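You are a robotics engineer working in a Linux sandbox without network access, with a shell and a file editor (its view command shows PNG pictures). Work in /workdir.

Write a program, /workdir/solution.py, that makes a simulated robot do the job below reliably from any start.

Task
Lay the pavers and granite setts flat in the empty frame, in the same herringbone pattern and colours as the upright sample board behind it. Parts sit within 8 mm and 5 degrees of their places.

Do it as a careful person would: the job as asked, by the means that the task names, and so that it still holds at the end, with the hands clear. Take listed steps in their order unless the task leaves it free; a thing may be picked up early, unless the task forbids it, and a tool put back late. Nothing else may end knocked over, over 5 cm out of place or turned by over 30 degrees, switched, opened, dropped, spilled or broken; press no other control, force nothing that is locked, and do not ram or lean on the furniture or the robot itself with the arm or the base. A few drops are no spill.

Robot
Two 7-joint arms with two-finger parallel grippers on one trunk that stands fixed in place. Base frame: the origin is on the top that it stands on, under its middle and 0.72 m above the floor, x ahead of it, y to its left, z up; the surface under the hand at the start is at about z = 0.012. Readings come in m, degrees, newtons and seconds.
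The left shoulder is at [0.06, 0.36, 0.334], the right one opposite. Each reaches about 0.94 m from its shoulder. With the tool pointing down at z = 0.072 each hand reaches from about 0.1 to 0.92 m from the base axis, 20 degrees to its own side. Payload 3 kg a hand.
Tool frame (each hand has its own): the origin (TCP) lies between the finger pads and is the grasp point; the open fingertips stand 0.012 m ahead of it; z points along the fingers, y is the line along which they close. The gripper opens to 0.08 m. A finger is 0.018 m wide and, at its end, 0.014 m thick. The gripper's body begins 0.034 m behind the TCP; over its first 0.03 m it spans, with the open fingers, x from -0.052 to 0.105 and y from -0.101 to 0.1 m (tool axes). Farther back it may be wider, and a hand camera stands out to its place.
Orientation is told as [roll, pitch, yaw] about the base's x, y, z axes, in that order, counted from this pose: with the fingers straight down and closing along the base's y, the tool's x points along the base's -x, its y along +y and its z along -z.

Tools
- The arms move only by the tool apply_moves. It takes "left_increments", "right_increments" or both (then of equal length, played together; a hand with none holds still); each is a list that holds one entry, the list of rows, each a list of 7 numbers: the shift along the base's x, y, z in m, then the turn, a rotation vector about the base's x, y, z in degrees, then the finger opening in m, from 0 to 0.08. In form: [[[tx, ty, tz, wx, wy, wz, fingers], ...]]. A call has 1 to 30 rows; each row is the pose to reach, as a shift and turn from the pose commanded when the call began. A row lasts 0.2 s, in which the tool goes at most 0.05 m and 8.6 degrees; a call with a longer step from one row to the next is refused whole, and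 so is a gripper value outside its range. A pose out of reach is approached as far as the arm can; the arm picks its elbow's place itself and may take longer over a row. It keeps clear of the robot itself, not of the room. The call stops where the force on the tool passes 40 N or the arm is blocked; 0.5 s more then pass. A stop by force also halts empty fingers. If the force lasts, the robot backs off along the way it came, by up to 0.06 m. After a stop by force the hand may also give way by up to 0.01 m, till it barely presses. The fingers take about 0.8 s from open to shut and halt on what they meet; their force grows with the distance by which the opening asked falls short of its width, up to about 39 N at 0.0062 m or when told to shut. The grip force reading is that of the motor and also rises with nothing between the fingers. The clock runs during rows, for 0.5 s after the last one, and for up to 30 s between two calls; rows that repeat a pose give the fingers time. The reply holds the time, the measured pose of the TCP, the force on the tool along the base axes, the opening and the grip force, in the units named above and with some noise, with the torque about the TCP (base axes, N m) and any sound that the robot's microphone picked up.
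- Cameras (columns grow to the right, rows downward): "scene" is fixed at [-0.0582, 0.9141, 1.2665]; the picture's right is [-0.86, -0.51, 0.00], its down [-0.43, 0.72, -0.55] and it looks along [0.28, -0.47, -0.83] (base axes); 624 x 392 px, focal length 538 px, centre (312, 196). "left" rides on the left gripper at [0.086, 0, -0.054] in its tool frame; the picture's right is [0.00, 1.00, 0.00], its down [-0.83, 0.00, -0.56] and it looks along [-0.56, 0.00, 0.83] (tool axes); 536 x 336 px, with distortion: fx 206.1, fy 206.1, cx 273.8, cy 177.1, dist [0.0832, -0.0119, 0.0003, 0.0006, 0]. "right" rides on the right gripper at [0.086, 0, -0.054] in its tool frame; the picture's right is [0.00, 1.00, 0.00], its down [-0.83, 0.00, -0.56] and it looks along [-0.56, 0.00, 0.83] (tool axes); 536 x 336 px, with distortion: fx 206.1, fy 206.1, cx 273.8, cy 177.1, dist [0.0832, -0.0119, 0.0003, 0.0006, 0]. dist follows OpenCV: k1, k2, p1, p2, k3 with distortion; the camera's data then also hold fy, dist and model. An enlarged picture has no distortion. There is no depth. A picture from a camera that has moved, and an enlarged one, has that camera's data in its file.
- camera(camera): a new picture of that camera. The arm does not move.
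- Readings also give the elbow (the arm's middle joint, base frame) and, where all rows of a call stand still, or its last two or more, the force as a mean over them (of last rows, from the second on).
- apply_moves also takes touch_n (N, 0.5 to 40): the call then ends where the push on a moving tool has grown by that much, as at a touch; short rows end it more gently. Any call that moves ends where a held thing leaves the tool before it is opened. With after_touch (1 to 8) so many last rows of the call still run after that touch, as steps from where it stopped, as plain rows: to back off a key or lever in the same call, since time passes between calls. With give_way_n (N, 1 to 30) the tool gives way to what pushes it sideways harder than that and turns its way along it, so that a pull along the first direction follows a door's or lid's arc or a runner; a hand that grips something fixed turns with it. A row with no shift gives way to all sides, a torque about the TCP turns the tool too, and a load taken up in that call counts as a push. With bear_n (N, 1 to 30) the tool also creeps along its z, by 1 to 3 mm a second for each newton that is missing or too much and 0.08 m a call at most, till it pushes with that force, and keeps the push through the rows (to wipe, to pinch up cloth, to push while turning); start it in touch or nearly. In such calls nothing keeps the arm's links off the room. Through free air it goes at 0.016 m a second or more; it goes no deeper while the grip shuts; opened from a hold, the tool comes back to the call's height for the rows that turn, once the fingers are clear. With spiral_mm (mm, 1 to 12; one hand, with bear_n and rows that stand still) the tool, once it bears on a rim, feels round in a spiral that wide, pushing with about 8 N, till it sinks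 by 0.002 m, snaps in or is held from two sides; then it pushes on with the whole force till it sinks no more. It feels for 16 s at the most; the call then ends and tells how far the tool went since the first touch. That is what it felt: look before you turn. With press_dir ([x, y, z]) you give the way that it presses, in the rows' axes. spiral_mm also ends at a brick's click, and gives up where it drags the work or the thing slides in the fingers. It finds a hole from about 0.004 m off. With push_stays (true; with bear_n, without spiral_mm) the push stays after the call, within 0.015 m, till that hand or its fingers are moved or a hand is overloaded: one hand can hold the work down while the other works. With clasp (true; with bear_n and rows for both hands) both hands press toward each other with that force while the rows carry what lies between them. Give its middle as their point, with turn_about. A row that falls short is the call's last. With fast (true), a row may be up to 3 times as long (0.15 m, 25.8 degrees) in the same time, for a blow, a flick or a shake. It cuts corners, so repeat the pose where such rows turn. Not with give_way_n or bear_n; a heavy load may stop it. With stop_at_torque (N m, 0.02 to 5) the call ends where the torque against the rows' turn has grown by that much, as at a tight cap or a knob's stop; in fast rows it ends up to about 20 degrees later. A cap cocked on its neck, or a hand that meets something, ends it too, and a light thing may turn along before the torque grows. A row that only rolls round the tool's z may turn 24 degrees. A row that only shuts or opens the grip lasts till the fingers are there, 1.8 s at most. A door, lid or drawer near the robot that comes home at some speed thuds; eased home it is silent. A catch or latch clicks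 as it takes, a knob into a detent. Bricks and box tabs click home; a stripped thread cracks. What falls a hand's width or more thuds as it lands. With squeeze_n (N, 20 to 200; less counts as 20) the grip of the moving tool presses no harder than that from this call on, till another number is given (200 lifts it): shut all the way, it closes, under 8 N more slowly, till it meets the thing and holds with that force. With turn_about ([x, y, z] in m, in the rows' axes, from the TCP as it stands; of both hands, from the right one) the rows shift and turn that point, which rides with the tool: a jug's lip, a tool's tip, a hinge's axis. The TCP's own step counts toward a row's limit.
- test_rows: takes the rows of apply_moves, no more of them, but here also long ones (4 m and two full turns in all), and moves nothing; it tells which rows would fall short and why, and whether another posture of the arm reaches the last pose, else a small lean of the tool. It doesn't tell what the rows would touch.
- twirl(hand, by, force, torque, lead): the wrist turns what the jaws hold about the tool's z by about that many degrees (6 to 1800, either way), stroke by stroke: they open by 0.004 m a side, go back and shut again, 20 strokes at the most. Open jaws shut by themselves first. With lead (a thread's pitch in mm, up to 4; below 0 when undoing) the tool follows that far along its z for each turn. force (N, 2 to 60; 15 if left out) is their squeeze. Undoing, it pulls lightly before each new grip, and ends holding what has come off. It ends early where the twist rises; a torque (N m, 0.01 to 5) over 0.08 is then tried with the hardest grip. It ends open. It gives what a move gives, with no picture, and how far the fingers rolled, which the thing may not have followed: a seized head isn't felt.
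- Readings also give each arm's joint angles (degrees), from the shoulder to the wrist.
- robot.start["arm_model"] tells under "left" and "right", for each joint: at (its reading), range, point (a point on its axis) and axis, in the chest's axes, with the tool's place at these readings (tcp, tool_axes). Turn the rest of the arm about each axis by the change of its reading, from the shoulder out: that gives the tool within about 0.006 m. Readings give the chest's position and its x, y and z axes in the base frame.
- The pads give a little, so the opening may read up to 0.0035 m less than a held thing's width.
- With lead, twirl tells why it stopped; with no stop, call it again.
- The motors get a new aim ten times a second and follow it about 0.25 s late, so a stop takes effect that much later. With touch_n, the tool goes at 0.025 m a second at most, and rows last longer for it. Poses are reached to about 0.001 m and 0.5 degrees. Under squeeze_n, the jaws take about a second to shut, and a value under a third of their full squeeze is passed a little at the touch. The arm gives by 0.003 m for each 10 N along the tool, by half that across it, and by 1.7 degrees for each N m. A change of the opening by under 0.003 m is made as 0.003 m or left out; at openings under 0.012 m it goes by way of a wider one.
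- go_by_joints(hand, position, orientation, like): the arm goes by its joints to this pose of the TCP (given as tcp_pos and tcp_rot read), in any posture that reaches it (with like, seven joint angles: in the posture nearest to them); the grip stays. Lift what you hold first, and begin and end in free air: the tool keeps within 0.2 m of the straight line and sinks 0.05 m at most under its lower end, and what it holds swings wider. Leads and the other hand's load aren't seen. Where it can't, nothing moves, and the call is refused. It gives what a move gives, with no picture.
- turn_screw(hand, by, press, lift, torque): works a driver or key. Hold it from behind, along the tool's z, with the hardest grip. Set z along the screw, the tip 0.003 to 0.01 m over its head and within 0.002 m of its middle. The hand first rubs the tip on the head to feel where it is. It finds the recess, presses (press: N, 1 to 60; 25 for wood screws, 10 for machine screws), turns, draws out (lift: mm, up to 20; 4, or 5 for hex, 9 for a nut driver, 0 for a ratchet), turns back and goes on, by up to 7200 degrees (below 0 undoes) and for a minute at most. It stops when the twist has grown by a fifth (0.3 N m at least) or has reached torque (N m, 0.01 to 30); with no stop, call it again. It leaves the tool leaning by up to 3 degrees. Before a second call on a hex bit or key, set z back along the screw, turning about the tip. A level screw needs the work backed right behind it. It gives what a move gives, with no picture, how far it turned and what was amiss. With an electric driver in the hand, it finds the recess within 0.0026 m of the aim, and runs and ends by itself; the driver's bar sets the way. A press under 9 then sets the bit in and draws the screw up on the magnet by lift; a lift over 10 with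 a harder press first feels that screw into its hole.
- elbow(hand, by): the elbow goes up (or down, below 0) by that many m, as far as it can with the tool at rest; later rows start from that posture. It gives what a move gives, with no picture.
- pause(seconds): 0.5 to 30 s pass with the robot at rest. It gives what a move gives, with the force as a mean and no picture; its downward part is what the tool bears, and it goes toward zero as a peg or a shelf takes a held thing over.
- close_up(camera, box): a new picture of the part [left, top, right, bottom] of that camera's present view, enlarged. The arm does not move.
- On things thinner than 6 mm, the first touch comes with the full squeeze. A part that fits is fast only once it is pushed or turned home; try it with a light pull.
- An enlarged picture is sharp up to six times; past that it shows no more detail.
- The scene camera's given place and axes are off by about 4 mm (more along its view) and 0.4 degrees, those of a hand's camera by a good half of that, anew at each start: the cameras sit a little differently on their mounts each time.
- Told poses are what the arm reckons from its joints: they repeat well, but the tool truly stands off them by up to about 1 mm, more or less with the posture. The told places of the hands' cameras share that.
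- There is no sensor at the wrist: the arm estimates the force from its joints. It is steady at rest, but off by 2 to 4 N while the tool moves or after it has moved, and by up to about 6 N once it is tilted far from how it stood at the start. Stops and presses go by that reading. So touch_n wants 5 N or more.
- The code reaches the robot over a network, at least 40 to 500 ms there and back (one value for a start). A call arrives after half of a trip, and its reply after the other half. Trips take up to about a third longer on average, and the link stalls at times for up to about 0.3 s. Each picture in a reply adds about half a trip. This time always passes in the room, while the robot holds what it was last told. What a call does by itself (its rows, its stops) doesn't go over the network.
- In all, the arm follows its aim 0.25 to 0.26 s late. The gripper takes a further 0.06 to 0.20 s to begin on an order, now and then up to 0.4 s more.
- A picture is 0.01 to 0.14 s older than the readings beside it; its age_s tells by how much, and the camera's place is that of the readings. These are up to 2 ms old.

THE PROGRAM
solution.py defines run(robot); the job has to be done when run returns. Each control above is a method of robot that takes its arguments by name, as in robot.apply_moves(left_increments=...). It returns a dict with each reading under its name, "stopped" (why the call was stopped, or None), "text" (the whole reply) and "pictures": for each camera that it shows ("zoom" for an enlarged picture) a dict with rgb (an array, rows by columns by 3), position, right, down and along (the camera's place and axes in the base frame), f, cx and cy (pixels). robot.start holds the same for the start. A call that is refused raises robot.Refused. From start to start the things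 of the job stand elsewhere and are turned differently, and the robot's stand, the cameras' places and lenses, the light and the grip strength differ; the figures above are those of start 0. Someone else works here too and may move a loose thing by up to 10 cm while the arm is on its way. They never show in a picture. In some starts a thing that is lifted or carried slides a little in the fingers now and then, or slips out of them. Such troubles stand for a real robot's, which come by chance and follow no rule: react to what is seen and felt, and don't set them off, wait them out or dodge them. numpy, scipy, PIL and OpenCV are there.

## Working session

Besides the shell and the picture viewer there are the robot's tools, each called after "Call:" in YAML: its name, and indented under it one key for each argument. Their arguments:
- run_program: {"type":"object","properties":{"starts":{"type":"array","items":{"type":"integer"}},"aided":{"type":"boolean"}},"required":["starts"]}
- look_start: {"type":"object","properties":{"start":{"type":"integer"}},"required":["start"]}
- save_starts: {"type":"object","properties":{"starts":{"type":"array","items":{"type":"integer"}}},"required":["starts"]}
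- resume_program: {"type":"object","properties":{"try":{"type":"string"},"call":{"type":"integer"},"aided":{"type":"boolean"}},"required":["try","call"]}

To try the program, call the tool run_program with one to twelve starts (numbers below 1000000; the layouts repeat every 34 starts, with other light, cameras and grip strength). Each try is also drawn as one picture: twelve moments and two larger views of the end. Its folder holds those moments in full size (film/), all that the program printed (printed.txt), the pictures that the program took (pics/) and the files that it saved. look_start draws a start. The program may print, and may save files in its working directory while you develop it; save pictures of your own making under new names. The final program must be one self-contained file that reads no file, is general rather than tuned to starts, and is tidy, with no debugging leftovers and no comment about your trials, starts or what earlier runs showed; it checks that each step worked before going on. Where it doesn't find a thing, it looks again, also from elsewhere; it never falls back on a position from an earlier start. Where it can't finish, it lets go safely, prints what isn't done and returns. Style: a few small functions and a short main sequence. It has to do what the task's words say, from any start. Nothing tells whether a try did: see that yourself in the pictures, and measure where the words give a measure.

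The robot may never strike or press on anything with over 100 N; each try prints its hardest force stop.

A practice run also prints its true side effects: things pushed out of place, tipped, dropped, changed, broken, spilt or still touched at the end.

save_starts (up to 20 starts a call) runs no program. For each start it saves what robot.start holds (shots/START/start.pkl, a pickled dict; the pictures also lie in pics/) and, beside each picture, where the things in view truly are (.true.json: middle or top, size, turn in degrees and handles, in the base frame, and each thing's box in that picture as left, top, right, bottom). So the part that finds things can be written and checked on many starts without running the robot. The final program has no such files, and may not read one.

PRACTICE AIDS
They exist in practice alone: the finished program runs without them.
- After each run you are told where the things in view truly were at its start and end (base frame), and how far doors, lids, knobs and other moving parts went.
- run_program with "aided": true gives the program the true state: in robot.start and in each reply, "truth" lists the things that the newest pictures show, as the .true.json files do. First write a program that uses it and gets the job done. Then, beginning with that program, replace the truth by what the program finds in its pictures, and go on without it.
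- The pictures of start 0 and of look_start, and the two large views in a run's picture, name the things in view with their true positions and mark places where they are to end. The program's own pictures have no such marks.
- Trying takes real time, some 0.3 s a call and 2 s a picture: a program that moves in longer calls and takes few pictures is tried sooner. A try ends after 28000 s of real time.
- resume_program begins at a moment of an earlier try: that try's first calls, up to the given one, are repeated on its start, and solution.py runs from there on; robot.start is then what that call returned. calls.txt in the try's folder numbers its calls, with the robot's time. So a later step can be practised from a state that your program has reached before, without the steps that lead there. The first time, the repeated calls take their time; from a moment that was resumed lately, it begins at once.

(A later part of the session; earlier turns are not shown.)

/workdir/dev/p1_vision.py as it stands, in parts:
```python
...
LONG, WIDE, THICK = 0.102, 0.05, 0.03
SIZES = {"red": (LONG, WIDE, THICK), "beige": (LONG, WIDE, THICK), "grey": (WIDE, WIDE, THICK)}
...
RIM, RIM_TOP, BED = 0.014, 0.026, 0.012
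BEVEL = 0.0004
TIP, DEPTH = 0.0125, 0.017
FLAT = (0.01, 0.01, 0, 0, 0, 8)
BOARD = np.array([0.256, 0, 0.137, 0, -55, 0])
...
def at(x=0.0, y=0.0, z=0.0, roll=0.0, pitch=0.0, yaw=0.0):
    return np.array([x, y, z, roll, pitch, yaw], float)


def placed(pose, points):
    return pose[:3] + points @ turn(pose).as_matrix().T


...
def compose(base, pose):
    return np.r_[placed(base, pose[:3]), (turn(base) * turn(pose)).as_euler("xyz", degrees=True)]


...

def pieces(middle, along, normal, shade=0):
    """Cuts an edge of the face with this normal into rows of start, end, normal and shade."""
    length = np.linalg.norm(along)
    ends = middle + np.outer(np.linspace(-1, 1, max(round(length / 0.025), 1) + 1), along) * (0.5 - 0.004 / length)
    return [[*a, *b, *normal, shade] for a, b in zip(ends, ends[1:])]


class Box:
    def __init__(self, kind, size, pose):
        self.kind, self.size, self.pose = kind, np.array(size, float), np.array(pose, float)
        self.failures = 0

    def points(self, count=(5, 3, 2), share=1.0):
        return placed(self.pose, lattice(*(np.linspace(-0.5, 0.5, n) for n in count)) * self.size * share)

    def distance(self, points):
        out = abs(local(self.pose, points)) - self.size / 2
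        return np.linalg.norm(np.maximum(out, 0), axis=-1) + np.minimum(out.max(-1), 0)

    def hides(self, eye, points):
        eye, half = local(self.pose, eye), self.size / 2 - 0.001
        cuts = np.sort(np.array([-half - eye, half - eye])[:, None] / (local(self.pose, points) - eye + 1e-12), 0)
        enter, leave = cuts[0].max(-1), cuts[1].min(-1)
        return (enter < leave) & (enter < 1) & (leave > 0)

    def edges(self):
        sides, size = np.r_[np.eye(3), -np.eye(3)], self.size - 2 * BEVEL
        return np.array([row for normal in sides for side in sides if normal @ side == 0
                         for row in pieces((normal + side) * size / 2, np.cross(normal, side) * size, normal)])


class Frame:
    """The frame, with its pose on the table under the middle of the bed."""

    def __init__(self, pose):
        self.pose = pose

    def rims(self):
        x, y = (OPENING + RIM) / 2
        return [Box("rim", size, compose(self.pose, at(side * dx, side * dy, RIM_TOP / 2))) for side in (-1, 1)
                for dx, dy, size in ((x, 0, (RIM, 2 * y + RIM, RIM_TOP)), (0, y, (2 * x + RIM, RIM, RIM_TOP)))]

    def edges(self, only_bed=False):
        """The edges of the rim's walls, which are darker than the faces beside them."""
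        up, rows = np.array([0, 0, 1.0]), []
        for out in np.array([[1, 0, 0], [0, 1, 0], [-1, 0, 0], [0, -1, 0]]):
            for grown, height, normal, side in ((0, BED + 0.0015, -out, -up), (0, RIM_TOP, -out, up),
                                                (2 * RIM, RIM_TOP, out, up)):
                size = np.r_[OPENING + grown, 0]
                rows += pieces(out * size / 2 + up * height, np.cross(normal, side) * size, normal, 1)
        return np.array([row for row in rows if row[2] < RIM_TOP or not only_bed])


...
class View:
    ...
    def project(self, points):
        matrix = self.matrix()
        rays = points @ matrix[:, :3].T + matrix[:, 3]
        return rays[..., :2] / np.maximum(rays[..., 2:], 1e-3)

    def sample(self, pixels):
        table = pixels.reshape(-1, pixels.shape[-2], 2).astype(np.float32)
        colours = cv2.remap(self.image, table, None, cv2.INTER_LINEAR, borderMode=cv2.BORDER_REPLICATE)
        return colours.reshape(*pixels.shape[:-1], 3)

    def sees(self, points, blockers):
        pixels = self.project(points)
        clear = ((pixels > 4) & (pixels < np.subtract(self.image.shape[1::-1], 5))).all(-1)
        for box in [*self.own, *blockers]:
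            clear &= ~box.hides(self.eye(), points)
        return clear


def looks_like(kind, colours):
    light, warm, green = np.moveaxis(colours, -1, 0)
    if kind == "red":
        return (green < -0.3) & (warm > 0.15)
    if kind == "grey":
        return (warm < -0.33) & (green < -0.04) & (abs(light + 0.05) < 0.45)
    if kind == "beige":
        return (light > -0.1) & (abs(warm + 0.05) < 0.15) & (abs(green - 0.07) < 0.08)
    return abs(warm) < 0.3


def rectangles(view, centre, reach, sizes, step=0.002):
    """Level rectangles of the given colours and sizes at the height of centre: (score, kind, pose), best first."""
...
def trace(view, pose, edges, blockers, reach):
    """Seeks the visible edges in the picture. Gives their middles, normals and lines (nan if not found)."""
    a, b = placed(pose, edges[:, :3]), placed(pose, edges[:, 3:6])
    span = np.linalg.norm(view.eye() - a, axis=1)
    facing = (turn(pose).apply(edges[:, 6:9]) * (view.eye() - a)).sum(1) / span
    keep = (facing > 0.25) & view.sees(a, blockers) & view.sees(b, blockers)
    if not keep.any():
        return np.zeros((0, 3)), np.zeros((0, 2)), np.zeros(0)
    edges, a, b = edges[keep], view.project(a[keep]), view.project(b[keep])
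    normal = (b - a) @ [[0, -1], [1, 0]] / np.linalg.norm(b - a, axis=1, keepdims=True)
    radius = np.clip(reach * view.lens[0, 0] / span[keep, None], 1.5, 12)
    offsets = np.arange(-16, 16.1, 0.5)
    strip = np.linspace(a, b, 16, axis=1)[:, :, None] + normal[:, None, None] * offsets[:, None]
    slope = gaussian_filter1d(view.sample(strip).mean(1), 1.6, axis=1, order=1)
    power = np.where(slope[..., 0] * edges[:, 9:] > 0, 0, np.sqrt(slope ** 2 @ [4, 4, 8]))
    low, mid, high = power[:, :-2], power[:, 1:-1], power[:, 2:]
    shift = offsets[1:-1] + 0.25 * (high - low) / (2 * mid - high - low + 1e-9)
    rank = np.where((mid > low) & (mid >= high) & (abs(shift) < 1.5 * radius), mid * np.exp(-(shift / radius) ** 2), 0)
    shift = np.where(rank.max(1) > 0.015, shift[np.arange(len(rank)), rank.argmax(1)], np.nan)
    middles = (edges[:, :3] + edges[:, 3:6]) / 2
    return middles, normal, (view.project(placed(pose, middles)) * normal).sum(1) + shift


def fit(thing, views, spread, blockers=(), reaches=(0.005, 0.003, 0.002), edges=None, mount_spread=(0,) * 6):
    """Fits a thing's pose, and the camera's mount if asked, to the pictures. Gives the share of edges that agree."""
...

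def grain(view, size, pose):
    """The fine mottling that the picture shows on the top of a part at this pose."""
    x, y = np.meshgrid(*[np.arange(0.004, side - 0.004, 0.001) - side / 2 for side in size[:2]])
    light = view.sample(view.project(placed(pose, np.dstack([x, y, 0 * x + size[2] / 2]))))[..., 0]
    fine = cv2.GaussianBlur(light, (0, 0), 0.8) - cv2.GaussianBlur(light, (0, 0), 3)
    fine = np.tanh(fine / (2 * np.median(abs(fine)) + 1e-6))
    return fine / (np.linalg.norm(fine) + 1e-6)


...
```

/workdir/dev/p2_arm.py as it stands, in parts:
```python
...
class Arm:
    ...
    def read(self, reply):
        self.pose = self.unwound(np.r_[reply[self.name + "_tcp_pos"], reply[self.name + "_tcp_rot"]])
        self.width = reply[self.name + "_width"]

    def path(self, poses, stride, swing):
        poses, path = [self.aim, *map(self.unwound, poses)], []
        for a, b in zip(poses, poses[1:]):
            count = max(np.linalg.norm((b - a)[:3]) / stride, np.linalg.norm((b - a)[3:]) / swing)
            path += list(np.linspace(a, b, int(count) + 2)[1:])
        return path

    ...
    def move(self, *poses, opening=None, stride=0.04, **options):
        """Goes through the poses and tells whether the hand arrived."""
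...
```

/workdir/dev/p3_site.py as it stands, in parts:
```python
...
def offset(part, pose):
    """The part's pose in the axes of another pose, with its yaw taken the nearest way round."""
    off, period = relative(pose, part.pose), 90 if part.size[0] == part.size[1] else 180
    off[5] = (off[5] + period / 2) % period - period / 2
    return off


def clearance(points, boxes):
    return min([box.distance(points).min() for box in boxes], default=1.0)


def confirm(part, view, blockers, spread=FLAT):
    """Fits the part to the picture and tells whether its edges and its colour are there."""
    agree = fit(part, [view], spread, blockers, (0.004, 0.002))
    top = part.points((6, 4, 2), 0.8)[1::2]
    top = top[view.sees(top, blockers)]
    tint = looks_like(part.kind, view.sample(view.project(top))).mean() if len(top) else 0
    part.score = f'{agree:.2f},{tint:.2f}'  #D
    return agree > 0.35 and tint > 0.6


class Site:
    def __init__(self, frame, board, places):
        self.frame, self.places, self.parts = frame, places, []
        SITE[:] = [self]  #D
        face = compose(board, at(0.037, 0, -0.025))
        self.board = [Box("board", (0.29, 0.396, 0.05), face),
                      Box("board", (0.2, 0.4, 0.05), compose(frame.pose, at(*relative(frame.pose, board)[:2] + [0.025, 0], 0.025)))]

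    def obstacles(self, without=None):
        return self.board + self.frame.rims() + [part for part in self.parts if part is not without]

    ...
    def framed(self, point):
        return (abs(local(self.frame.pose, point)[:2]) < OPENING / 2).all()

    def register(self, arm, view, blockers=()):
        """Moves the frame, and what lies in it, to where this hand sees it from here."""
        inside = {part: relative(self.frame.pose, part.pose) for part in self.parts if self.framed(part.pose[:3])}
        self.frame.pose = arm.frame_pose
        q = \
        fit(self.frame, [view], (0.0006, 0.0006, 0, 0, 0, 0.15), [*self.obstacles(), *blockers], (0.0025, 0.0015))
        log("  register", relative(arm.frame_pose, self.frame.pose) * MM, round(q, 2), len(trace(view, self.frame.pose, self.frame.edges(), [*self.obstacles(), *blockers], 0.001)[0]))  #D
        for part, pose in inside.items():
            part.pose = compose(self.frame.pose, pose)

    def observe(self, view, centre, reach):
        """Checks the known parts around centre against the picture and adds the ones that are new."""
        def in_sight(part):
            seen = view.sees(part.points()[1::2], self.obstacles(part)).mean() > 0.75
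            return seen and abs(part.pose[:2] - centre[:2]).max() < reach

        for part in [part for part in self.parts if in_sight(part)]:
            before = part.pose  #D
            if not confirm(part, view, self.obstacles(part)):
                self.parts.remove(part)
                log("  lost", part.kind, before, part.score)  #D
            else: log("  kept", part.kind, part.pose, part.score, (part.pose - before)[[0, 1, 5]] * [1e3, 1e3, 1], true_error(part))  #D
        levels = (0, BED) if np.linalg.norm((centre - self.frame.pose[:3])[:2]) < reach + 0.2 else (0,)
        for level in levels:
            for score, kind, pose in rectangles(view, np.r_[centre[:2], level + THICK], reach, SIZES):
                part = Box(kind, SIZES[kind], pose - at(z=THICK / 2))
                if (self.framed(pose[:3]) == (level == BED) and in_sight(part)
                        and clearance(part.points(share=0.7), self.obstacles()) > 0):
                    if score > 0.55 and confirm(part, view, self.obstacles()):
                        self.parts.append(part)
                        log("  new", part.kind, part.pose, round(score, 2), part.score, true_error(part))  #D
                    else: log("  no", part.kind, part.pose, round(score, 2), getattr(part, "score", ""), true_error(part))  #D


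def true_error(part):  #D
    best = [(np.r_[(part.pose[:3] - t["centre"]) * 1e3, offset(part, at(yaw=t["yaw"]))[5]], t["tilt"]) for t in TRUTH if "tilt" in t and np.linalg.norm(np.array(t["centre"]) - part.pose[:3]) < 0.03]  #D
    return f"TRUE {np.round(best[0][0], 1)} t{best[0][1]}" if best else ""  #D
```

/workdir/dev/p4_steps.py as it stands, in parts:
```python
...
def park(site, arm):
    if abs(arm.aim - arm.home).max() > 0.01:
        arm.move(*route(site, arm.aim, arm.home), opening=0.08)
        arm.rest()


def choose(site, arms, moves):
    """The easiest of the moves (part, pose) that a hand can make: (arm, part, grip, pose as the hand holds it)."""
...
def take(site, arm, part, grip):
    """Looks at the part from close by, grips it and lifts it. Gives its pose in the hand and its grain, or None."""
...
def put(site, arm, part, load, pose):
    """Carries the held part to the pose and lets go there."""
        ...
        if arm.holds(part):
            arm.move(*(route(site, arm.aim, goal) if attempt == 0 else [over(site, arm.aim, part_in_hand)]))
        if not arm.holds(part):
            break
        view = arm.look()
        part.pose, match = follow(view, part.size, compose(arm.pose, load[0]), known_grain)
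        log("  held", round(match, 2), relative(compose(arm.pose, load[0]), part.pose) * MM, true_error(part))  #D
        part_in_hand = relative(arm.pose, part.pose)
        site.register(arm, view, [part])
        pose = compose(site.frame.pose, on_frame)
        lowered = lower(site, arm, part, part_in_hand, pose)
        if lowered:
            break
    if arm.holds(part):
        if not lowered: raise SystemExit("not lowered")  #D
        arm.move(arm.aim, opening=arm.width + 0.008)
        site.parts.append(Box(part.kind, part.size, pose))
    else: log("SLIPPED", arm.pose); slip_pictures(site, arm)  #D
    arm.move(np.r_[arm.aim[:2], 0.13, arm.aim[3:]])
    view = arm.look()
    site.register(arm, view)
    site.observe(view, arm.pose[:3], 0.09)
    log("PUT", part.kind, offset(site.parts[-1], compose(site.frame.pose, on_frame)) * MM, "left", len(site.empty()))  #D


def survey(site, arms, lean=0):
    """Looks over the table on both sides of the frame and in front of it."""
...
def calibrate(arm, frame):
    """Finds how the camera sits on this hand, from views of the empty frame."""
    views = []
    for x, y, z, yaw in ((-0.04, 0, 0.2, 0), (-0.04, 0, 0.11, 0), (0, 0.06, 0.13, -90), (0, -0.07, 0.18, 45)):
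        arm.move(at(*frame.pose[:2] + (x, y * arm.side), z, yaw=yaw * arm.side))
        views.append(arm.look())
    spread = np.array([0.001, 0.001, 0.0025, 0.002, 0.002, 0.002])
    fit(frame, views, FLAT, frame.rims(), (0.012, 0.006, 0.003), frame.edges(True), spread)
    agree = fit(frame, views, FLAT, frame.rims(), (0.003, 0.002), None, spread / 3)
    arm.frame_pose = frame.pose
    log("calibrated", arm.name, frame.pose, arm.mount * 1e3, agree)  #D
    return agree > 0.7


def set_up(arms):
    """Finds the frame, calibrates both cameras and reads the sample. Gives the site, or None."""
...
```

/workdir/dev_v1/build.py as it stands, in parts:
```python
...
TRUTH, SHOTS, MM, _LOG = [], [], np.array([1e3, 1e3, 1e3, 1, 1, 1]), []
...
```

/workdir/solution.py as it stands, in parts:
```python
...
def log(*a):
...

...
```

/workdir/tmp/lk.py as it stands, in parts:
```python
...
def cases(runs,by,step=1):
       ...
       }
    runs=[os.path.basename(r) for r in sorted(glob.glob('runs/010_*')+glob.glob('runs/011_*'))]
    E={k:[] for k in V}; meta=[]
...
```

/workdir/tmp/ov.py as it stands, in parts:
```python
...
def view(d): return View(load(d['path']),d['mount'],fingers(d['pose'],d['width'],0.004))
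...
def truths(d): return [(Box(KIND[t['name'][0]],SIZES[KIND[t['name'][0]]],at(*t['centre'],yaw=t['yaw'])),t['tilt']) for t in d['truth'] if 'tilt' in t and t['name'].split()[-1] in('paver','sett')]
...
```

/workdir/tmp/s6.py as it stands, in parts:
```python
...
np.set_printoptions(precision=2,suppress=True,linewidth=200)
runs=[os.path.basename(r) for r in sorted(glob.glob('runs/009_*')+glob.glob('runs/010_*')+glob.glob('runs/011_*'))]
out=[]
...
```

```bash
cd /workdir && python3 - <<'E'
p='dev/p1_vision.py'; s=open(p).read()
a=s.index('def pieces('); b=s.index('class Box:')
s=s[:a]+s[b:]
a=s.index('''
    def edges(self):
        sides, size'''); b=s.index('\n\nclass Frame:')
s=s[:a]+s[b:]
s=s.replace('''        """The edges of the rim's walls, which are darker than the faces beside them."""''','''        """The edges of the rim's walls in short pieces: rows of start, end and the wall's normal."""''')
s=s.replace('''                rows += pieces(out * size / 2 + up * height, np.cross(normal, side) * size, normal, 1)
''','''                along = np.cross(normal, side) * size
                ends = out * size / 2 + up * height + np.outer(np.linspace(-0.48, 0.48, round(abs(along).max() / 0.025)), along)
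                rows += [[*a, *b, *normal] for a, b in zip(ends, ends[1:])]
''')
s=s.replace("power = np.where(slope[..., 0] * edges[:, 9:] > 0, 0,","power = np.where(slope[..., 0] > 0, 0,")
s=s.replace("    edges, a, b = edges[keep]","    edges, a, b = edges[keep]")
s=s.replace("return (warm < -0.33) & (green < -0.04) & (abs(light + 0.05) < 0.45)","return (warm < -0.25) & (green < -0.04) & (abs(light + 0.1) < 0.5)")
s=s.replace("return (light > -0.1) & (abs(warm + 0.05) < 0.15) & (abs(green - 0.07) < 0.08)","return (light > -0.15) & (abs(warm + 0.07) < 0.17) & (abs(green - 0.07) < 0.09)")
s=s.replace("BEVEL = 0.0004\n","")
s=s.replace('''

def grain(''','''

def border(size, offsets):
    """Points by the outline of a box's top, by half side, place along it and offset outward."""
    along = np.linspace(-0.44, 0.44, 10).reshape(2, 5, 1, 1)
    return np.concatenate([(out + [0, 0, 1]) * size / 2 + along * np.cross(out, [0, 0, 1]) * size + np.outer(offsets, out)
                           for out in np.array([[1, 0, 0], [0, 1, 0], [-1, 0, 0], [0, -1, 0]])])


def likeness(view, part, poses, blur, weights):
    """How well the picture shows the outline and the colour of the part's top at each pose, as a logarithm."""
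    points = border(part.size, [-0.009, -0.0015 - blur, 0.0005 + blur])
    turns = Rotation.from_euler("xyz", poses[:, 3:], degrees=True).as_matrix()
    colours = view.sample(view.project(points.reshape(-1, 3) @ turns.transpose(0, 2, 1) + poses[:, None, :3]))
    core, inside, outside = np.moveaxis(colours.reshape(len(poses), *points.shape).mean(2), 2, 0)
    step = np.sqrt((outside - inside) ** 2 @ [1, 1, 2])
    return np.log((step + 0.005) / (step + 0.15) * (0.15 + 0.85 * looks_like(part.kind, core))) @ weights


def seek(part, views, spread, blockers=(), count=500):
    """Moves the part to where it best matches the pictures, by ever finer trials. Gives that match, 0 to 1."""
    middles = placed(part.pose, border(part.size, [0])[:, 2, 0])
    weights = np.array([view.sees(middles, blockers) for view in views]) + 0.02
    poses, rng = part.pose[None], np.random.default_rng(0)
    for scale in np.geomspace(1, 0.0003 / spread[0], 8):
        poses = np.r_[poses, rng.choice(poses, count) + rng.normal(size=(count, 6)) * spread * scale]
        blur = min(0.3 * spread[0] * scale, 0.004)
        scores = sum(likeness(view, part, poses, blur, w) for view, w in zip(views, weights / weights.sum()))
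        poses = poses[np.argsort(-scores)[:count // 25]]
    part.pose = poses[:5].mean(0)
    return np.exp(scores.max())


def grain(''')
s=s.replace("FLAT = (0.01, 0.01, 0, 0, 0, 8)","FLAT = np.array([0.004, 0.004, 0, 0, 0, 4])")
open(p,'w').write(s)
E
cat > tmp/s7.py <<'E'
from lk import *
rng=np.random.default_rng(1)
runs=[os.path.basename(r) for r in sorted(glob.glob('runs/009_*')+glob.glob('runs/010_*')+glob.glob('runs/011_*'))]
R=[];t0=time.time()
for run,i,d,v,b in cases(runs,('put','take','survey'),2):
    T=[o for o,_ in truths(d) if np.linalg.norm(o.pose-b.pose)>0]
    p=Box(b.kind,b.size,b.pose+rng.normal(size=6)*[.003,.003,0,0,0,2.5]); s=seek(p,[v],FLAT,T)
    e=p.pose-b.pose
    # false: shifted 25..60 mm
    a=rng.uniform(0,6.3); q=Box(b.kind,b.size,b.pose+at(*rng.uniform(.022,.06)*np.array([np.cos(a),np.sin(a)]),yaw=rng.choice([0,0,20,90]))); f=seek(q,[v],FLAT,T)
    hit=any(np.linalg.norm((q.pose-o.pose)[:3])<0.004 and o.kind==q.kind for o in T+[b]) or len(T)<16 and q.kind=='grey' and f>0.5
    R.append((['put','take','survey'].index(d['by']),list(SIZES).index(b.kind),np.hypot(*e[:2])*1e3,abs(e[5]),s,0 if hit else f))
    if np.hypot(*e[:2])>0.004 or s<0.4 or (f>0.45 and not hit): print(run,i,d['by'],b.kind,e*[1e3,1e3,1e3,1,1,1],round(s,2),'false',round(f,2),q.pose[[0,1,5]],b.pose[[0,1,2,5]])
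R=np.array(R); print(len(R),(time.time()-t0)/len(R))
for by in range(3):
  for k in range(3):
    r=R[(R[:,0]==by)&(R[:,1]==k)]
    print(by,k,len(r),'err',np.percentile(r[:,2],[50,95,100]),'yaw',np.percentile(r[:,3],[95,100]),'true',np.percentile(r[:,4],[0,5,50]),'false',np.percentile(r[:,5],[50,95,100]))
E
time python3 tmp/s7.py
```

```text
009_start10 46 put beige [ 0.04 -1.35  0.    0.    0.    1.18] 0.84 false 0.58 [ 0.43  0.21 20.7 ] [0.48 0.15 0.03 0.  ]
009_start12 64 survey red [-1.95  0.1   0.    0.    0.    0.09] 0.74 false 0.57 [ 0.4   0.13 88.33] [ 0.4   0.11  0.06 90.  ]
009_start9 82 survey red [ 1.84  2.14  0.    0.    0.   -0.55] 0.76 false 0.5 [ 0.45  0.08 99.45] [ 0.45  0.08  0.03 90.  ]
009_start9 82 survey red [1.8  2.47 0.   0.   0.   0.01] 0.74 false 0.52 [  0.48   0.06 180.13] [ 0.5   0.03  0.03 90.  ]
010_start11 28 put beige [-0.53 -1.32  0.    0.    0.   -0.26] 0.76 false 0.46 [ 0.51  0.15 -0.21] [0.48 0.16 0.03 0.  ]
010_start7 54 put red [-1.65  0.65  0.    0.    0.   -0.41] 0.8 false 0.64 [  0.37   0.16 179.08] [ 0.35  0.18  0.03 90.  ]
010_start7 80 put beige [-1.25  0.52  0.    0.    0.    0.14] 0.87 false 0.56 [ 0.51 -0.05 -3.19] [ 0.48 -0.05  0.03 -1.  ]
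010_start9 48 put red [-0.4   0.19  0.    0.    0.    0.14] 0.83 false 0.55 [ 0.35  0.21 85.95] [ 0.35  0.18  0.03 90.  ]
010_start9 66 survey red [ 1.01  0.12  0.    0.    0.   -1.06] 0.8 false 0.5 [  0.48   0.05 180.32] [ 0.45  0.08  0.03 91.  ]
011_start12 16 take grey [ 0.16 -0.52  0.    0.    0.   -0.42] 0.72 false 0.47 [0.21 0.1  1.11] [  0.21   0.1    0.01 -84.  ]
011_start12 36 take red [-0.97  0.19  0.    0.    0.    0.64] 0.79 false 0.6 [ 0.5   0.41 12.19] [ 0.5   0.41  0.01 10.  ]
011_start5 40 take red [-1.11 -0.91  0.    0.    0.   -0.1 ] 0.78 false 0.57 [  0.31  -0.44 -26.5 ] [  0.33  -0.45   0.01 -27.  ]
011_start7 32 put beige [-0.03 -0.09  0.    0.    0.   -0.56] 0.86 false 0.79 [ 0.43  0.2  -0.25] [0.48 0.15 0.03 0.  ]
011_start7 80 take red [ 0.   -0.5   0.    0.    0.    0.14] 0.78 false 0.51 [  0.39  -0.32 -27.82] [  0.4   -0.32   0.01 -25.  ]
011_start7 84 take red [ 0.45 -1.23  0.    0.    0.   -0.35] 0.81 false 0.48 [ 0.37  0.31 -2.34] [0.38 0.31 0.01 1.  ]
470 0.05659933090209961
0 0 19 err [1.23 2.17 2.62] yaw [0.58 0.85] true [0.69 0.71 0.81] false [0.15 0.56 0.64]
0 1 37 err [1.12 1.7  2.34] yaw [1.03 1.18] true [0.74 0.75 0.83] false [0.24 0.57 0.79]
0 2 38 err [1.04 1.96 2.26] yaw [0.77 0.93] true [0.7  0.71 0.81] false [0.11 0.26 0.45]
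1 0 34 err [0.99 1.84 2.33] yaw [0.56 0.64] true [0.73 0.75 0.78] false [0.15 0.53 0.6 ]
1 1 47 err [1.14 1.94 2.62] yaw [1.05 1.21] true [0.53 0.58 0.66] false [0.23 0.36 0.45]
1 2 40 err [0.97 1.82 2.02] yaw [0.73 0.97] true [0.64 0.68 0.74] false [0.12 0.38 0.47]
2 0 71 err [1.24 2.54 3.42] yaw [0.98 1.37] true [0.66 0.69 0.73] false [0.13 0.44 0.57]
2 1 101 err [0.86 1.98 2.67] yaw [0.92 1.05] true [0.54 0.58 0.68] false [0.18 0.33 0.39]
2 2 83 err [0.89 1.7  3.05] yaw [0.99 1.43] true [0.6  0.62 0.69] false [0.1  0.35 0.44]
real	0m27.092s
user	0m26.903s
sys	0m0.248s
```

```bash
cd /workdir && python3 - <<'E'
p='dev/p3_site.py'; s=open(p).read()
a=s.index('def confirm('); b=s.index('class Site:')
s=s[:a]+s[b:]
a=s.index('    def register('); b=s.index('def true_error(')
s=s[:a]+'''    def observe(self, view, centre, reach):
        """Checks the known parts around centre against the picture and adds the ones that are new."""
        def in_sight(part):
            others = [box for box in self.obstacles() if box.distance(part.pose[:3]) > -0.005]
            seen = view.sees(part.points()[1::2], others).mean() > 0.75
            return seen and abs(part.pose[:2] - centre[:2]).max() < reach

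        known = [part for part in self.parts if in_sight(part)]
        fresh = [Box(kind, SIZES[kind], pose - at(z=THICK / 2)) for level in (0, BED)
                 for _, kind, pose in rectangles(view, np.r_[centre[:2], level + THICK], reach, SIZES)
                 if self.framed(pose[:3]) == (level == BED)]
        self.parts = [part for part in self.parts if part not in known]
        scores = {part: seek(part, [view], FLAT, self.obstacles()) + 0.06 * (part in known)
                  for part in known + list(filter(in_sight, fresh))}
        for part in sorted(scores, key=scores.get, reverse=True):
            if scores[part] > 0.52 and clearance(part.points(share=0.7), self.obstacles()) > 0:
                self.parts.append(part)
                log("  kept" if part in known else "  new", part.kind, part.pose, round(scores[part], 2), true_error(part))  #D
            elif part in known: log("  lost", part.kind, part.pose, round(scores[part], 2), true_error(part))  #D


'''+s[b:]
open(p,'w').write(s)
p='dev/p4_steps.py'; s=open(p).read()
s=s.replace("        site.register(arm, view, [part])\n","").replace("    site.register(arm, view)\n","")
s=s.replace("fit(frame, views, FLAT,","fit(frame, views, 2 * FLAT,")
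s=s.replace("((-0.04, 0, 0.2, 0), (-0.04, 0, 0.11, 0), (0, 0.06, 0.13, -90), (0, -0.07, 0.18, 45))","((-0.04, 0, 0.2, 0), (-0.02, -0.14, 0.11, 0), (-0.02, 0.14, 0.11, 0), (0, 0.06, 0.13, -90), (0, -0.07, 0.18, 45))")
open(p,'w').write(s)
E
cat > dev/t_rel.py <<'E'


def run(robot):
    arms = [Arm(robot, "right"), Arm(robot, "left")]
    site = set_up(arms)
    survey(site, arms)
    arm = arms[0]
    park(site, arms[1])
    for yaw, pitch in ((0, 0), (60, 0)):
        arm.move(at(0.42, 0.1, 0.25, yaw=yaw))
        import cv2
        cam = robot.start["pictures"]["scene"]
        c = np.array([cam[k] for k in ("right", "down", "along")]) @ (np.array([0.42, 0.1, 0.3]) - cam["position"])
        u, v = cam["cx"] + cam["f"] * c[0] / c[2], cam["cy"] + cam["f"] * c[1] / c[2]
        cv2.imwrite(f"hand{yaw}.png", robot.close_up(camera="scene", box=[int(u - 70), int(v - 50), int(u + 70), int(v + 50)])["pictures"]["zoom"]["rgb"][..., ::-1])
    for kind in ("grey", "beige"):
        part = min([p for p in site.parts if p.kind == kind], key=lambda p: np.linalg.norm(p.pose[:2] - (0.45, -0.3)))
        a, part, grip, pose = choose(site, [arm], [(part, compose(site.frame.pose, at(0, 0.1 if kind == "grey" else -0.1, 0.027)))])
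        load = take(site, arm, part, grip)
        put(site, arm, part, load, pose)
        part = min(site.parts, key=lambda p: np.linalg.norm(p.pose[:2] - pose[:2]))
        look = at(*pose[:2], 0.11)
        arm.move(look); seek(part, [arm.look()], FLAT / 2)
        for rep in range(5):
            for extra in (0.0015, 0.003, 0.008, 0.03):
                before = np.r_[part.pose[:5], offset(part, at())[5]]
                hand = before + at(z=THICK / 2 - DEPTH + TIP)
                arm.move(hand + at(z=0.03), hand, opening=0.065)
                arm.move(hand, opening=0)
                arm.move(hand + at(z=0.018), hand + at(z=0.018))
                held = arm.width
                arm.move(arm.aim, opening=arm.width + extra)
                w = arm.width
                arm.move(arm.aim, opening=0.07)
                arm.move(hand + at(z=0.04), look)
                seek(part, [arm.look()], FLAT)
                log("REL", kind, extra, held, w, offset(part, before) * MM)
E
python3 dev/build.py dev/t_rel.py
```

```text
753 lines
```

Call:
run_program:
  starts: [0,2]
  aided: true

```text
start 0: the program ran to its end; ended at 470 s after 369 calls; force stops 0; side effects: none; picture: runs/012_start0/film.png
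truly, at the start (base frame, m): granite sett middle [0.221, 0.184, 0.015], turned 72.0 degrees; beige paver middle [0.586, -0.324, 0.015], turned -10.0 degrees; beige paver middle [0.595, -0.106, 0.015], turned 25.0 degrees; granite sett middle [0.254, 0.102, 0.015], turned -92.0 degrees; red paver middle [0.415, 0.505, 0.015], turned 1.0 degrees; red paver middle [0.639, 0.537, 0.015], turned -15.0 degrees; red paver middle [0.347, 0.405, 0.015], turned 30.0 degrees; red paver middle [0.451, -0.104, 0.015], turned -2.0 degrees; granite sett middle [0.199, 0.262, 0.015], turned -104.0 degrees; beige paver middle [0.375, 0.606, 0.015], turned -37.0 degrees; beige paver middle [0.557, 0.41, 0.015], turned 47.0 degrees; beige paver middle [0.586, -0.219, 0.015], turned -18.0 degrees; granite sett middle [0.235, 0.401, 0.015], turned -74.0 degrees; red paver middle [0.422, -0.29, 0.015], turned -7.0 degrees; red paver middle [0.299, -0.137, 0.015], turned -26.0 degrees; granite sett middle [0.25, -0.05, 0.015], turned -90.0 degrees
truly, at the end (base frame, m): granite sett middle [0.221, 0.184, 0.015], turned 72.0 degrees; beige paver middle [0.425, 0.049, 0.027], turned 3.0 degrees; beige paver middle [0.595, -0.106, 0.015], turned 25.0 degrees; granite sett middle [0.254, 0.102, 0.015], turned -92.0 degrees; red paver middle [0.415, 0.505, 0.015], turned 1.0 degrees; red paver middle [0.639, 0.537, 0.015], turned -15.0 degrees; red paver middle [0.347, 0.405, 0.015], turned 30.0 degrees; red paver middle [0.451, -0.104, 0.015], turned -2.0 degrees; granite sett middle [0.199, 0.262, 0.015], turned -104.0 degrees; beige paver middle [0.375, 0.606, 0.015], turned -37.0 degrees; beige paver middle [0.557, 0.41, 0.015], turned 47.0 degrees; beige paver middle [0.586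, -0.219, 0.015], turned -18.0 degrees; granite sett middle [0.235, 0.401, 0.015], turned -74.0 degrees; red paver middle [0.299, -0.137, 0.015], turned -26.0 degrees; granite sett middle [0.427, 0.237, 0.027], turned -178.0 degrees

start 2: the program ran to its end; ended at 566 s after 369 calls; force stops 0; side effects: none; picture: runs/012_start2/film.png
truly, at the start (base frame, m): granite sett middle [0.226, 0.186, 0.015], turned -93.0 degrees; beige paver middle [0.539, -0.306, 0.015], turned 39.0 degrees; beige paver middle [0.54, -0.124, 0.015], turned -10.0 degrees; granite sett middle [0.259, 0.106, 0.015], turned -76.0 degrees; red paver middle [0.39, 0.498, 0.015], turned 0.0 degrees; red paver middle [0.592, 0.567, 0.015], turned -55.0 degrees; red paver middle [0.389, 0.418, 0.015], turned -10.0 degrees; red paver middle [0.409, -0.099, 0.015], turned -33.0 degrees; granite sett middle [0.247, 0.283, 0.015], turned -75.0 degrees; beige paver middle [0.47, 0.6, 0.015], turned 161.0 degrees; beige paver middle [0.623, 0.388, 0.015], turned -8.0 degrees; beige paver middle [0.543, -0.207, 0.015], turned -1.0 degrees; granite sett middle [0.24, 0.018, 0.015], turned -75.0 degrees; granite sett middle [0.277, 0.446, 0.015], turned -155.0 degrees; red paver middle [0.362, -0.313, 0.015], turned -22.0 degrees; red paver middle [0.369, -0.209, 0.015], turned -18.0 degrees
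truly, at the end (base frame, m): granite sett middle [0.226, 0.186, 0.015], turned -93.0 degrees; beige paver middle [0.426, 0.065, 0.027], turned 7.0 degrees; beige paver middle [0.54, -0.124, 0.015], turned -10.0 degrees; granite sett middle [0.259, 0.106, 0.015], turned -76.0 degrees; red paver middle [0.39, 0.498, 0.015], turned 0.0 degrees; red paver middle [0.592, 0.567, 0.015], turned -55.0 degrees; red paver middle [0.389, 0.418, 0.015], turned -10.0 degrees; red paver middle [0.409, -0.099, 0.015], turned -33.0 degrees; granite sett middle [0.247, 0.283, 0.015], turned -75.0 degrees; beige paver middle [0.47, 0.6, 0.015], turned 161.0 degrees; beige paver middle [0.623, 0.388, 0.015], turned -8.0 degrees; beige paver middle [0.543, -0.207, 0.015], turned -1.0 degrees; granite sett middle [0.24, 0.018, 0.015], turned -75.0 degrees; granite sett middle [0.277, 0.446, 0.015], turned -155.0 degrees; red paver middle [0.362, -0.313, 0.015], turned -22.0 degrees; red paver middle [0.369, -0.209, 0.015], turned -18.0 degrees
```

```bash
cd /workdir && grep -h -E "calibrated|SURVEY" runs/012_start*/log.txt; grep -h REL runs/012_start*/log.txt | python3 -c "
import sys,re,numpy as np
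np.set_printoptions(precision=2,suppress=True)
R={}
for l in sys.stdin:
    w=l.replace('[',' ').replace(']',' ').split(); R.setdefault((w[1],w[2]),[]).append([float(x) for x in w[3:]])
for k,r in R.items():
    r=np.array(r); e=r[:,[2,3,7]]; print(k,len(r),'opened',((r[:,1]-r[:,0])*1e3).mean().round(1),'mean',e.mean(0),'sd',e.std(0),'max',abs(e).max(0))
"; python3 -c "
import cv2,numpy as np
cv2.imwrite('tmp/m1.png',np.hstack([cv2.imread(f'runs/012_start0/hand{y}.png') for y in (0,60)]))"
```

```text
calibrated right [0.4252 0.1507 0 0 0 -0.0191] [0.3374 0.2583 -7.04 -0.872 0.2667 -0.1263] 1.0
calibrated left [0.4251 0.1491 0 0 0 -0.084] [-1.944 0.4289 3.095 1.461 -1.698 -0.6533] 1.0
SURVEY [('red', 6), ('beige', 5), ('grey', 6)]
calibrated right [0.4244 0.1502 0 0 0 -0.026] [-0.2718 0.9254 2.119 -4.857 0.3438 -0.7035] 1.0
calibrated left [0.4257 0.1504 0 0 0 0.0522] [1.463 0.0819 0.1471 0.8789 -1.304 -1.318] 0.9883720930232558
SURVEY [('red', 6), ('beige', 5), ('grey', 6)]
('grey', '0.0015') 10 opened 1.6 mean [-0.08 -0.42 -0.08] sd [0.49 1.94 0.99] max [1.01 5.76 2.18]
('grey', '0.003') 10 opened 2.8 mean [ 0.31  0.45 -0.07] sd [0.89 0.79 0.52] max [2.55 2.54 1.5 ]
('grey', '0.008') 10 opened 8.0 mean [-0.16 -0.05 -0.23] sd [0.78 0.75 0.49] max [1.81 1.74 1.24]
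('grey', '0.03') 10 opened 30.0 mean [ 0.08 -0.27 -0.51] sd [0.52 0.9  1.04] max [1.32 2.69 3.56]
('beige', '0.0015') 10 opened 1.9 mean [0.08 0.55 0.9 ] sd [0.68 0.76 1.64] max [1.88 1.44 3.74]
('beige', '0.003') 10 opened 2.8 mean [0.23 0.48 0.1 ] sd [0.5  0.92 1.27] max [1.48 2.07 3.5 ]
('beige', '0.008') 10 opened 7.8 mean [-0.22  0.23  0.4 ] sd [0.94 1.09 1.  ] max [1.9  1.83 2.15]
('beige', '0.03') 10 opened 30.0 mean [ 0.03  0.28 -0.36] sd [0.8  0.5  0.86] max [1.4  1.02 1.96]
```

View /workdir/tmp/m1.png

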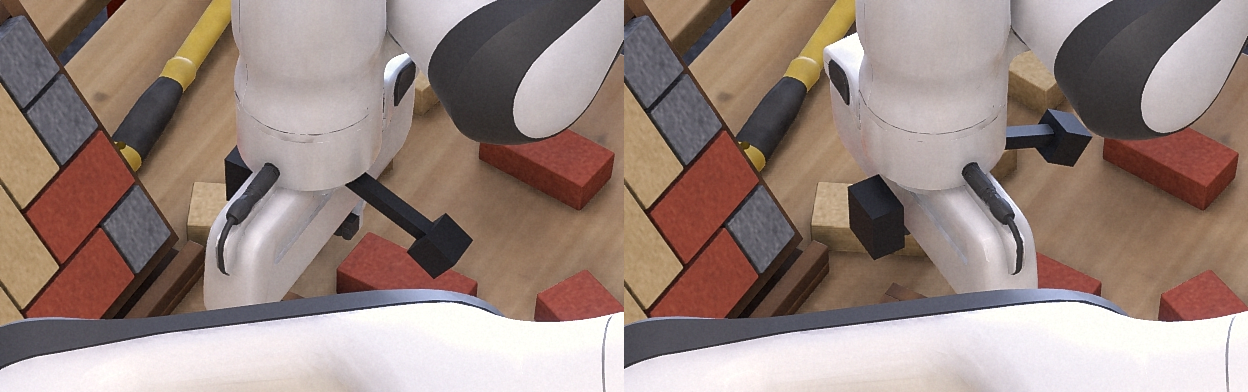

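```bash
cd /workdir
cat dev/t_drag.py; cat tmp/lay.py; cat runs/007_start0/log.txt 2>/dev/null | tail -40 | cut -c1-250
```

```text
def run(robot):
    L, R = Arm(robot, "left"), Arm(robot, "right")
    for a in (L, R):
        a.move(np.r_[a.aim[:2] - [0.03, 0], 0.37, 0, 0, 0]); a.rest()
    def near(p):
        R.look(); log("TRUTH", [(t["centre"], t["yaw"], t["tilt"]) for t in TRUTH if np.linalg.norm(np.array(t["centre"][:2]) - p[:2]) < 0.07])
    for p, d, n, w in ((at(0.422, -0.29, 0.042, yaw=-7), at(0, -0.03, yaw=15), 8, 0.012),
                    (at(0.586, -0.219, 0.042, yaw=-18), at(-0.04, 0), 15, 0.0),
                    (at(0.25, -0.05, 0.042, yaw=0), at(0.0, 0.02, yaw=20), 6, 0.0),
                    (at(0.299, -0.137, 0.042, yaw=-26), at(0.004, 0.003, yaw=3), 12, 0.012),
                    (at(0.451, -0.104, 0.042, yaw=-2), at(0.0, 0.05, yaw=0), 10, 0.012)):
        R.move(p + at(z=0.08), opening=w); near(p)
        R.move(p + at(z=0.012))
        R.move(p - at(z=0.004), touch_n=6)
        q = R.aim.copy()
        R.move(q, q, q, q + d, bear_n=n, stride=0.004)
        R.move(R.aim + at(z=0.08)); near(p + d)
        log("WANT", p + d)
import json,glob,numpy as np,cv2
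def things(s):
    out=[]
    for f in glob.glob(f'shots/{s}/pics/*.true.json'):
        for t in json.load(open(f))['things']:
            if not any(np.allclose(t['centre'],o['centre'],atol=2e-3) for o in out): out.append(t)
    return out
if __name__=='__main__':
    ims=[]
    for s in range(20):
        im=np.full((260,420,3),255,np.uint8)
        P=lambda x,y:(int(210-y*300),int(250-x*300))
        for b in (0.36,-0.36): cv2.circle(im,P(0.06,b),30,(0,0,0),1)
        T=things(s)
        for t in T:
            c=np.array(t['centre'][:2]);a=np.radians(t.get('yaw',0));R=np.array([[np.cos(a),-np.sin(a)],[np.sin(a),np.cos(a)]])
            pts=c+(np.array([[1,1],[-1,1],[-1,-1],[1,-1]])*np.array(t['size'][:2])/2)@R.T
            col={'r':(0,0,200),'b':(100,190,220),'g':(110,110,110)}.get(t['name'][0],(0,200,0))
            cv2.fillPoly(im,[np.array([P(*p) for p in pts])],col)
        cv2.putText(im,f'{s} n={len(T)}',(5,20),0,0.5,(0,0,0),1)
        cv2.rectangle(im,(0,0),(419,259),(0,0,0),1)
        ims.append(im)
    cv2.imwrite('tmp/m1.png',np.vstack([np.hstack(ims[i:i+4]) for i in range(0,20,4)]))
left_tcp_rot: [0.0, 0.0, 0.0]
left_contact_force: [1.6, -3.4, -0.8]
left_wrist_torque: [0.3, 0.39, 0.24]
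left_width: 0.08
left_finger_force: 0.0
left_joint angles: [-13.2, -32.5, -22.9, 145.3, -13.3, 65.7, -27.2]
left_elbow: [-0.0499, 0.3672, 0.6411
  right to [0.303 -0.1337 0.0423 -0.1 0.1 -22.9] 0.012 err [-0.3 -2.776e-14 0.1 0.1 -0.1 -0.2] w 0.0121 [-2.2, 0.1, 9.9] None 43.2
  right to [0.303 -0.1337 0.1223 -0.1 0.1 -22.9] 0.012 err [0.1 -2.776e-14 -1.4 0.1 -0.1 -0.1] w 0.0121 [-2.0, 1.3, -1.4] None 44.7
  picture 7
TRUTH [([0.301, -0.135, 0.015], -25.0, 0)]
WANT [0.303 -0.134 0.042 0 0 -23]
  right to [0.451 -0.104 0.122 0 0 -2] 0.012 err [0.1 -0.5 -1.9 0.1 0 0] w 0.0121 [-1.7, 1.0, -1.1] None 46.5
  picture 8
TRUTH [([0.451, -0.104, 0.015], -2.0, 0)]
  right to [0.451 -0.104 0.054 0 0 -2] 0.012 err [-0.1 -0.1 -2 0.2 0 -0.1] w 0.0121 [-1.0, 1.6, 1.0] None 47.9
  right to [0.451 -0.104 0.038 0 0 -2] 0.012 err [-0.5 0.1 4.7 0.1 0 -0.1] w 0.0121 [-2.2, -0.1, 2.8] stopped in row 2 (right hand): the force on the tool changed by as much as was asked; the commanded pose now lies on the row's line, as far along as
clock: 49.2
left_tcp_pos: [0.3601, 0.5995, 0.3496]
left_tcp_rot: [0.0, 0.0, 0.0]
left_contact_force: [0.9, -2.7, -1.5]
left_wrist_torque: [0.23, 0.33, 0.18]
left_width: 0.08
left_finger_force: 0.0
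left_joint angles: [-13.2, -32.5, -22.9, 145.3, -13.3, 65.7, -27.2]
left_elbow: [-0.0499, 0.3672, 0.641
  right to [0.4505 -0.0539 0.0427 0.1 0 -2.1] 0.012 err [0.4 -21.8 -0.2 -0.2 0 0] w 0.0121 [-0.1, 0.2, 1.5] stopped in row 13 (right hand): the force on the tool passed its limit at 40 N (the readings are from after the stop); the commanded pose is n
clock: 52.3
left_tcp_pos: [0.36, 0.5995, 0.3496]
left_tcp_rot: [0.0, 0.0, 0.0]
left_contact_force: [1.0, -2.7, -1.4]
left_wrist_torque: [0.21, 0.35, 0.21]
left_width: 0.08
left_finger_force: 0.1
left_joint angles: [-13.2, -32.5, -22.9, 145.3, -13.3, 65.7, -27.3]
left_elbow: [-0.0499, 0.3672, 0.6411]
  right to [0.4509 -0.0757 0.1225 -0.1 0 -2.1] 0.012 err [-0.1 0.4 0.3 0 0 0] w 0.0121 [0.1, -0.3, -1.3] None 53.5
  picture 9
TRUTH [([0.453, -0.093, 0.015], 0.0, 0)]
WANT [0.451 -0.054 0.042 0 0 -2]
```

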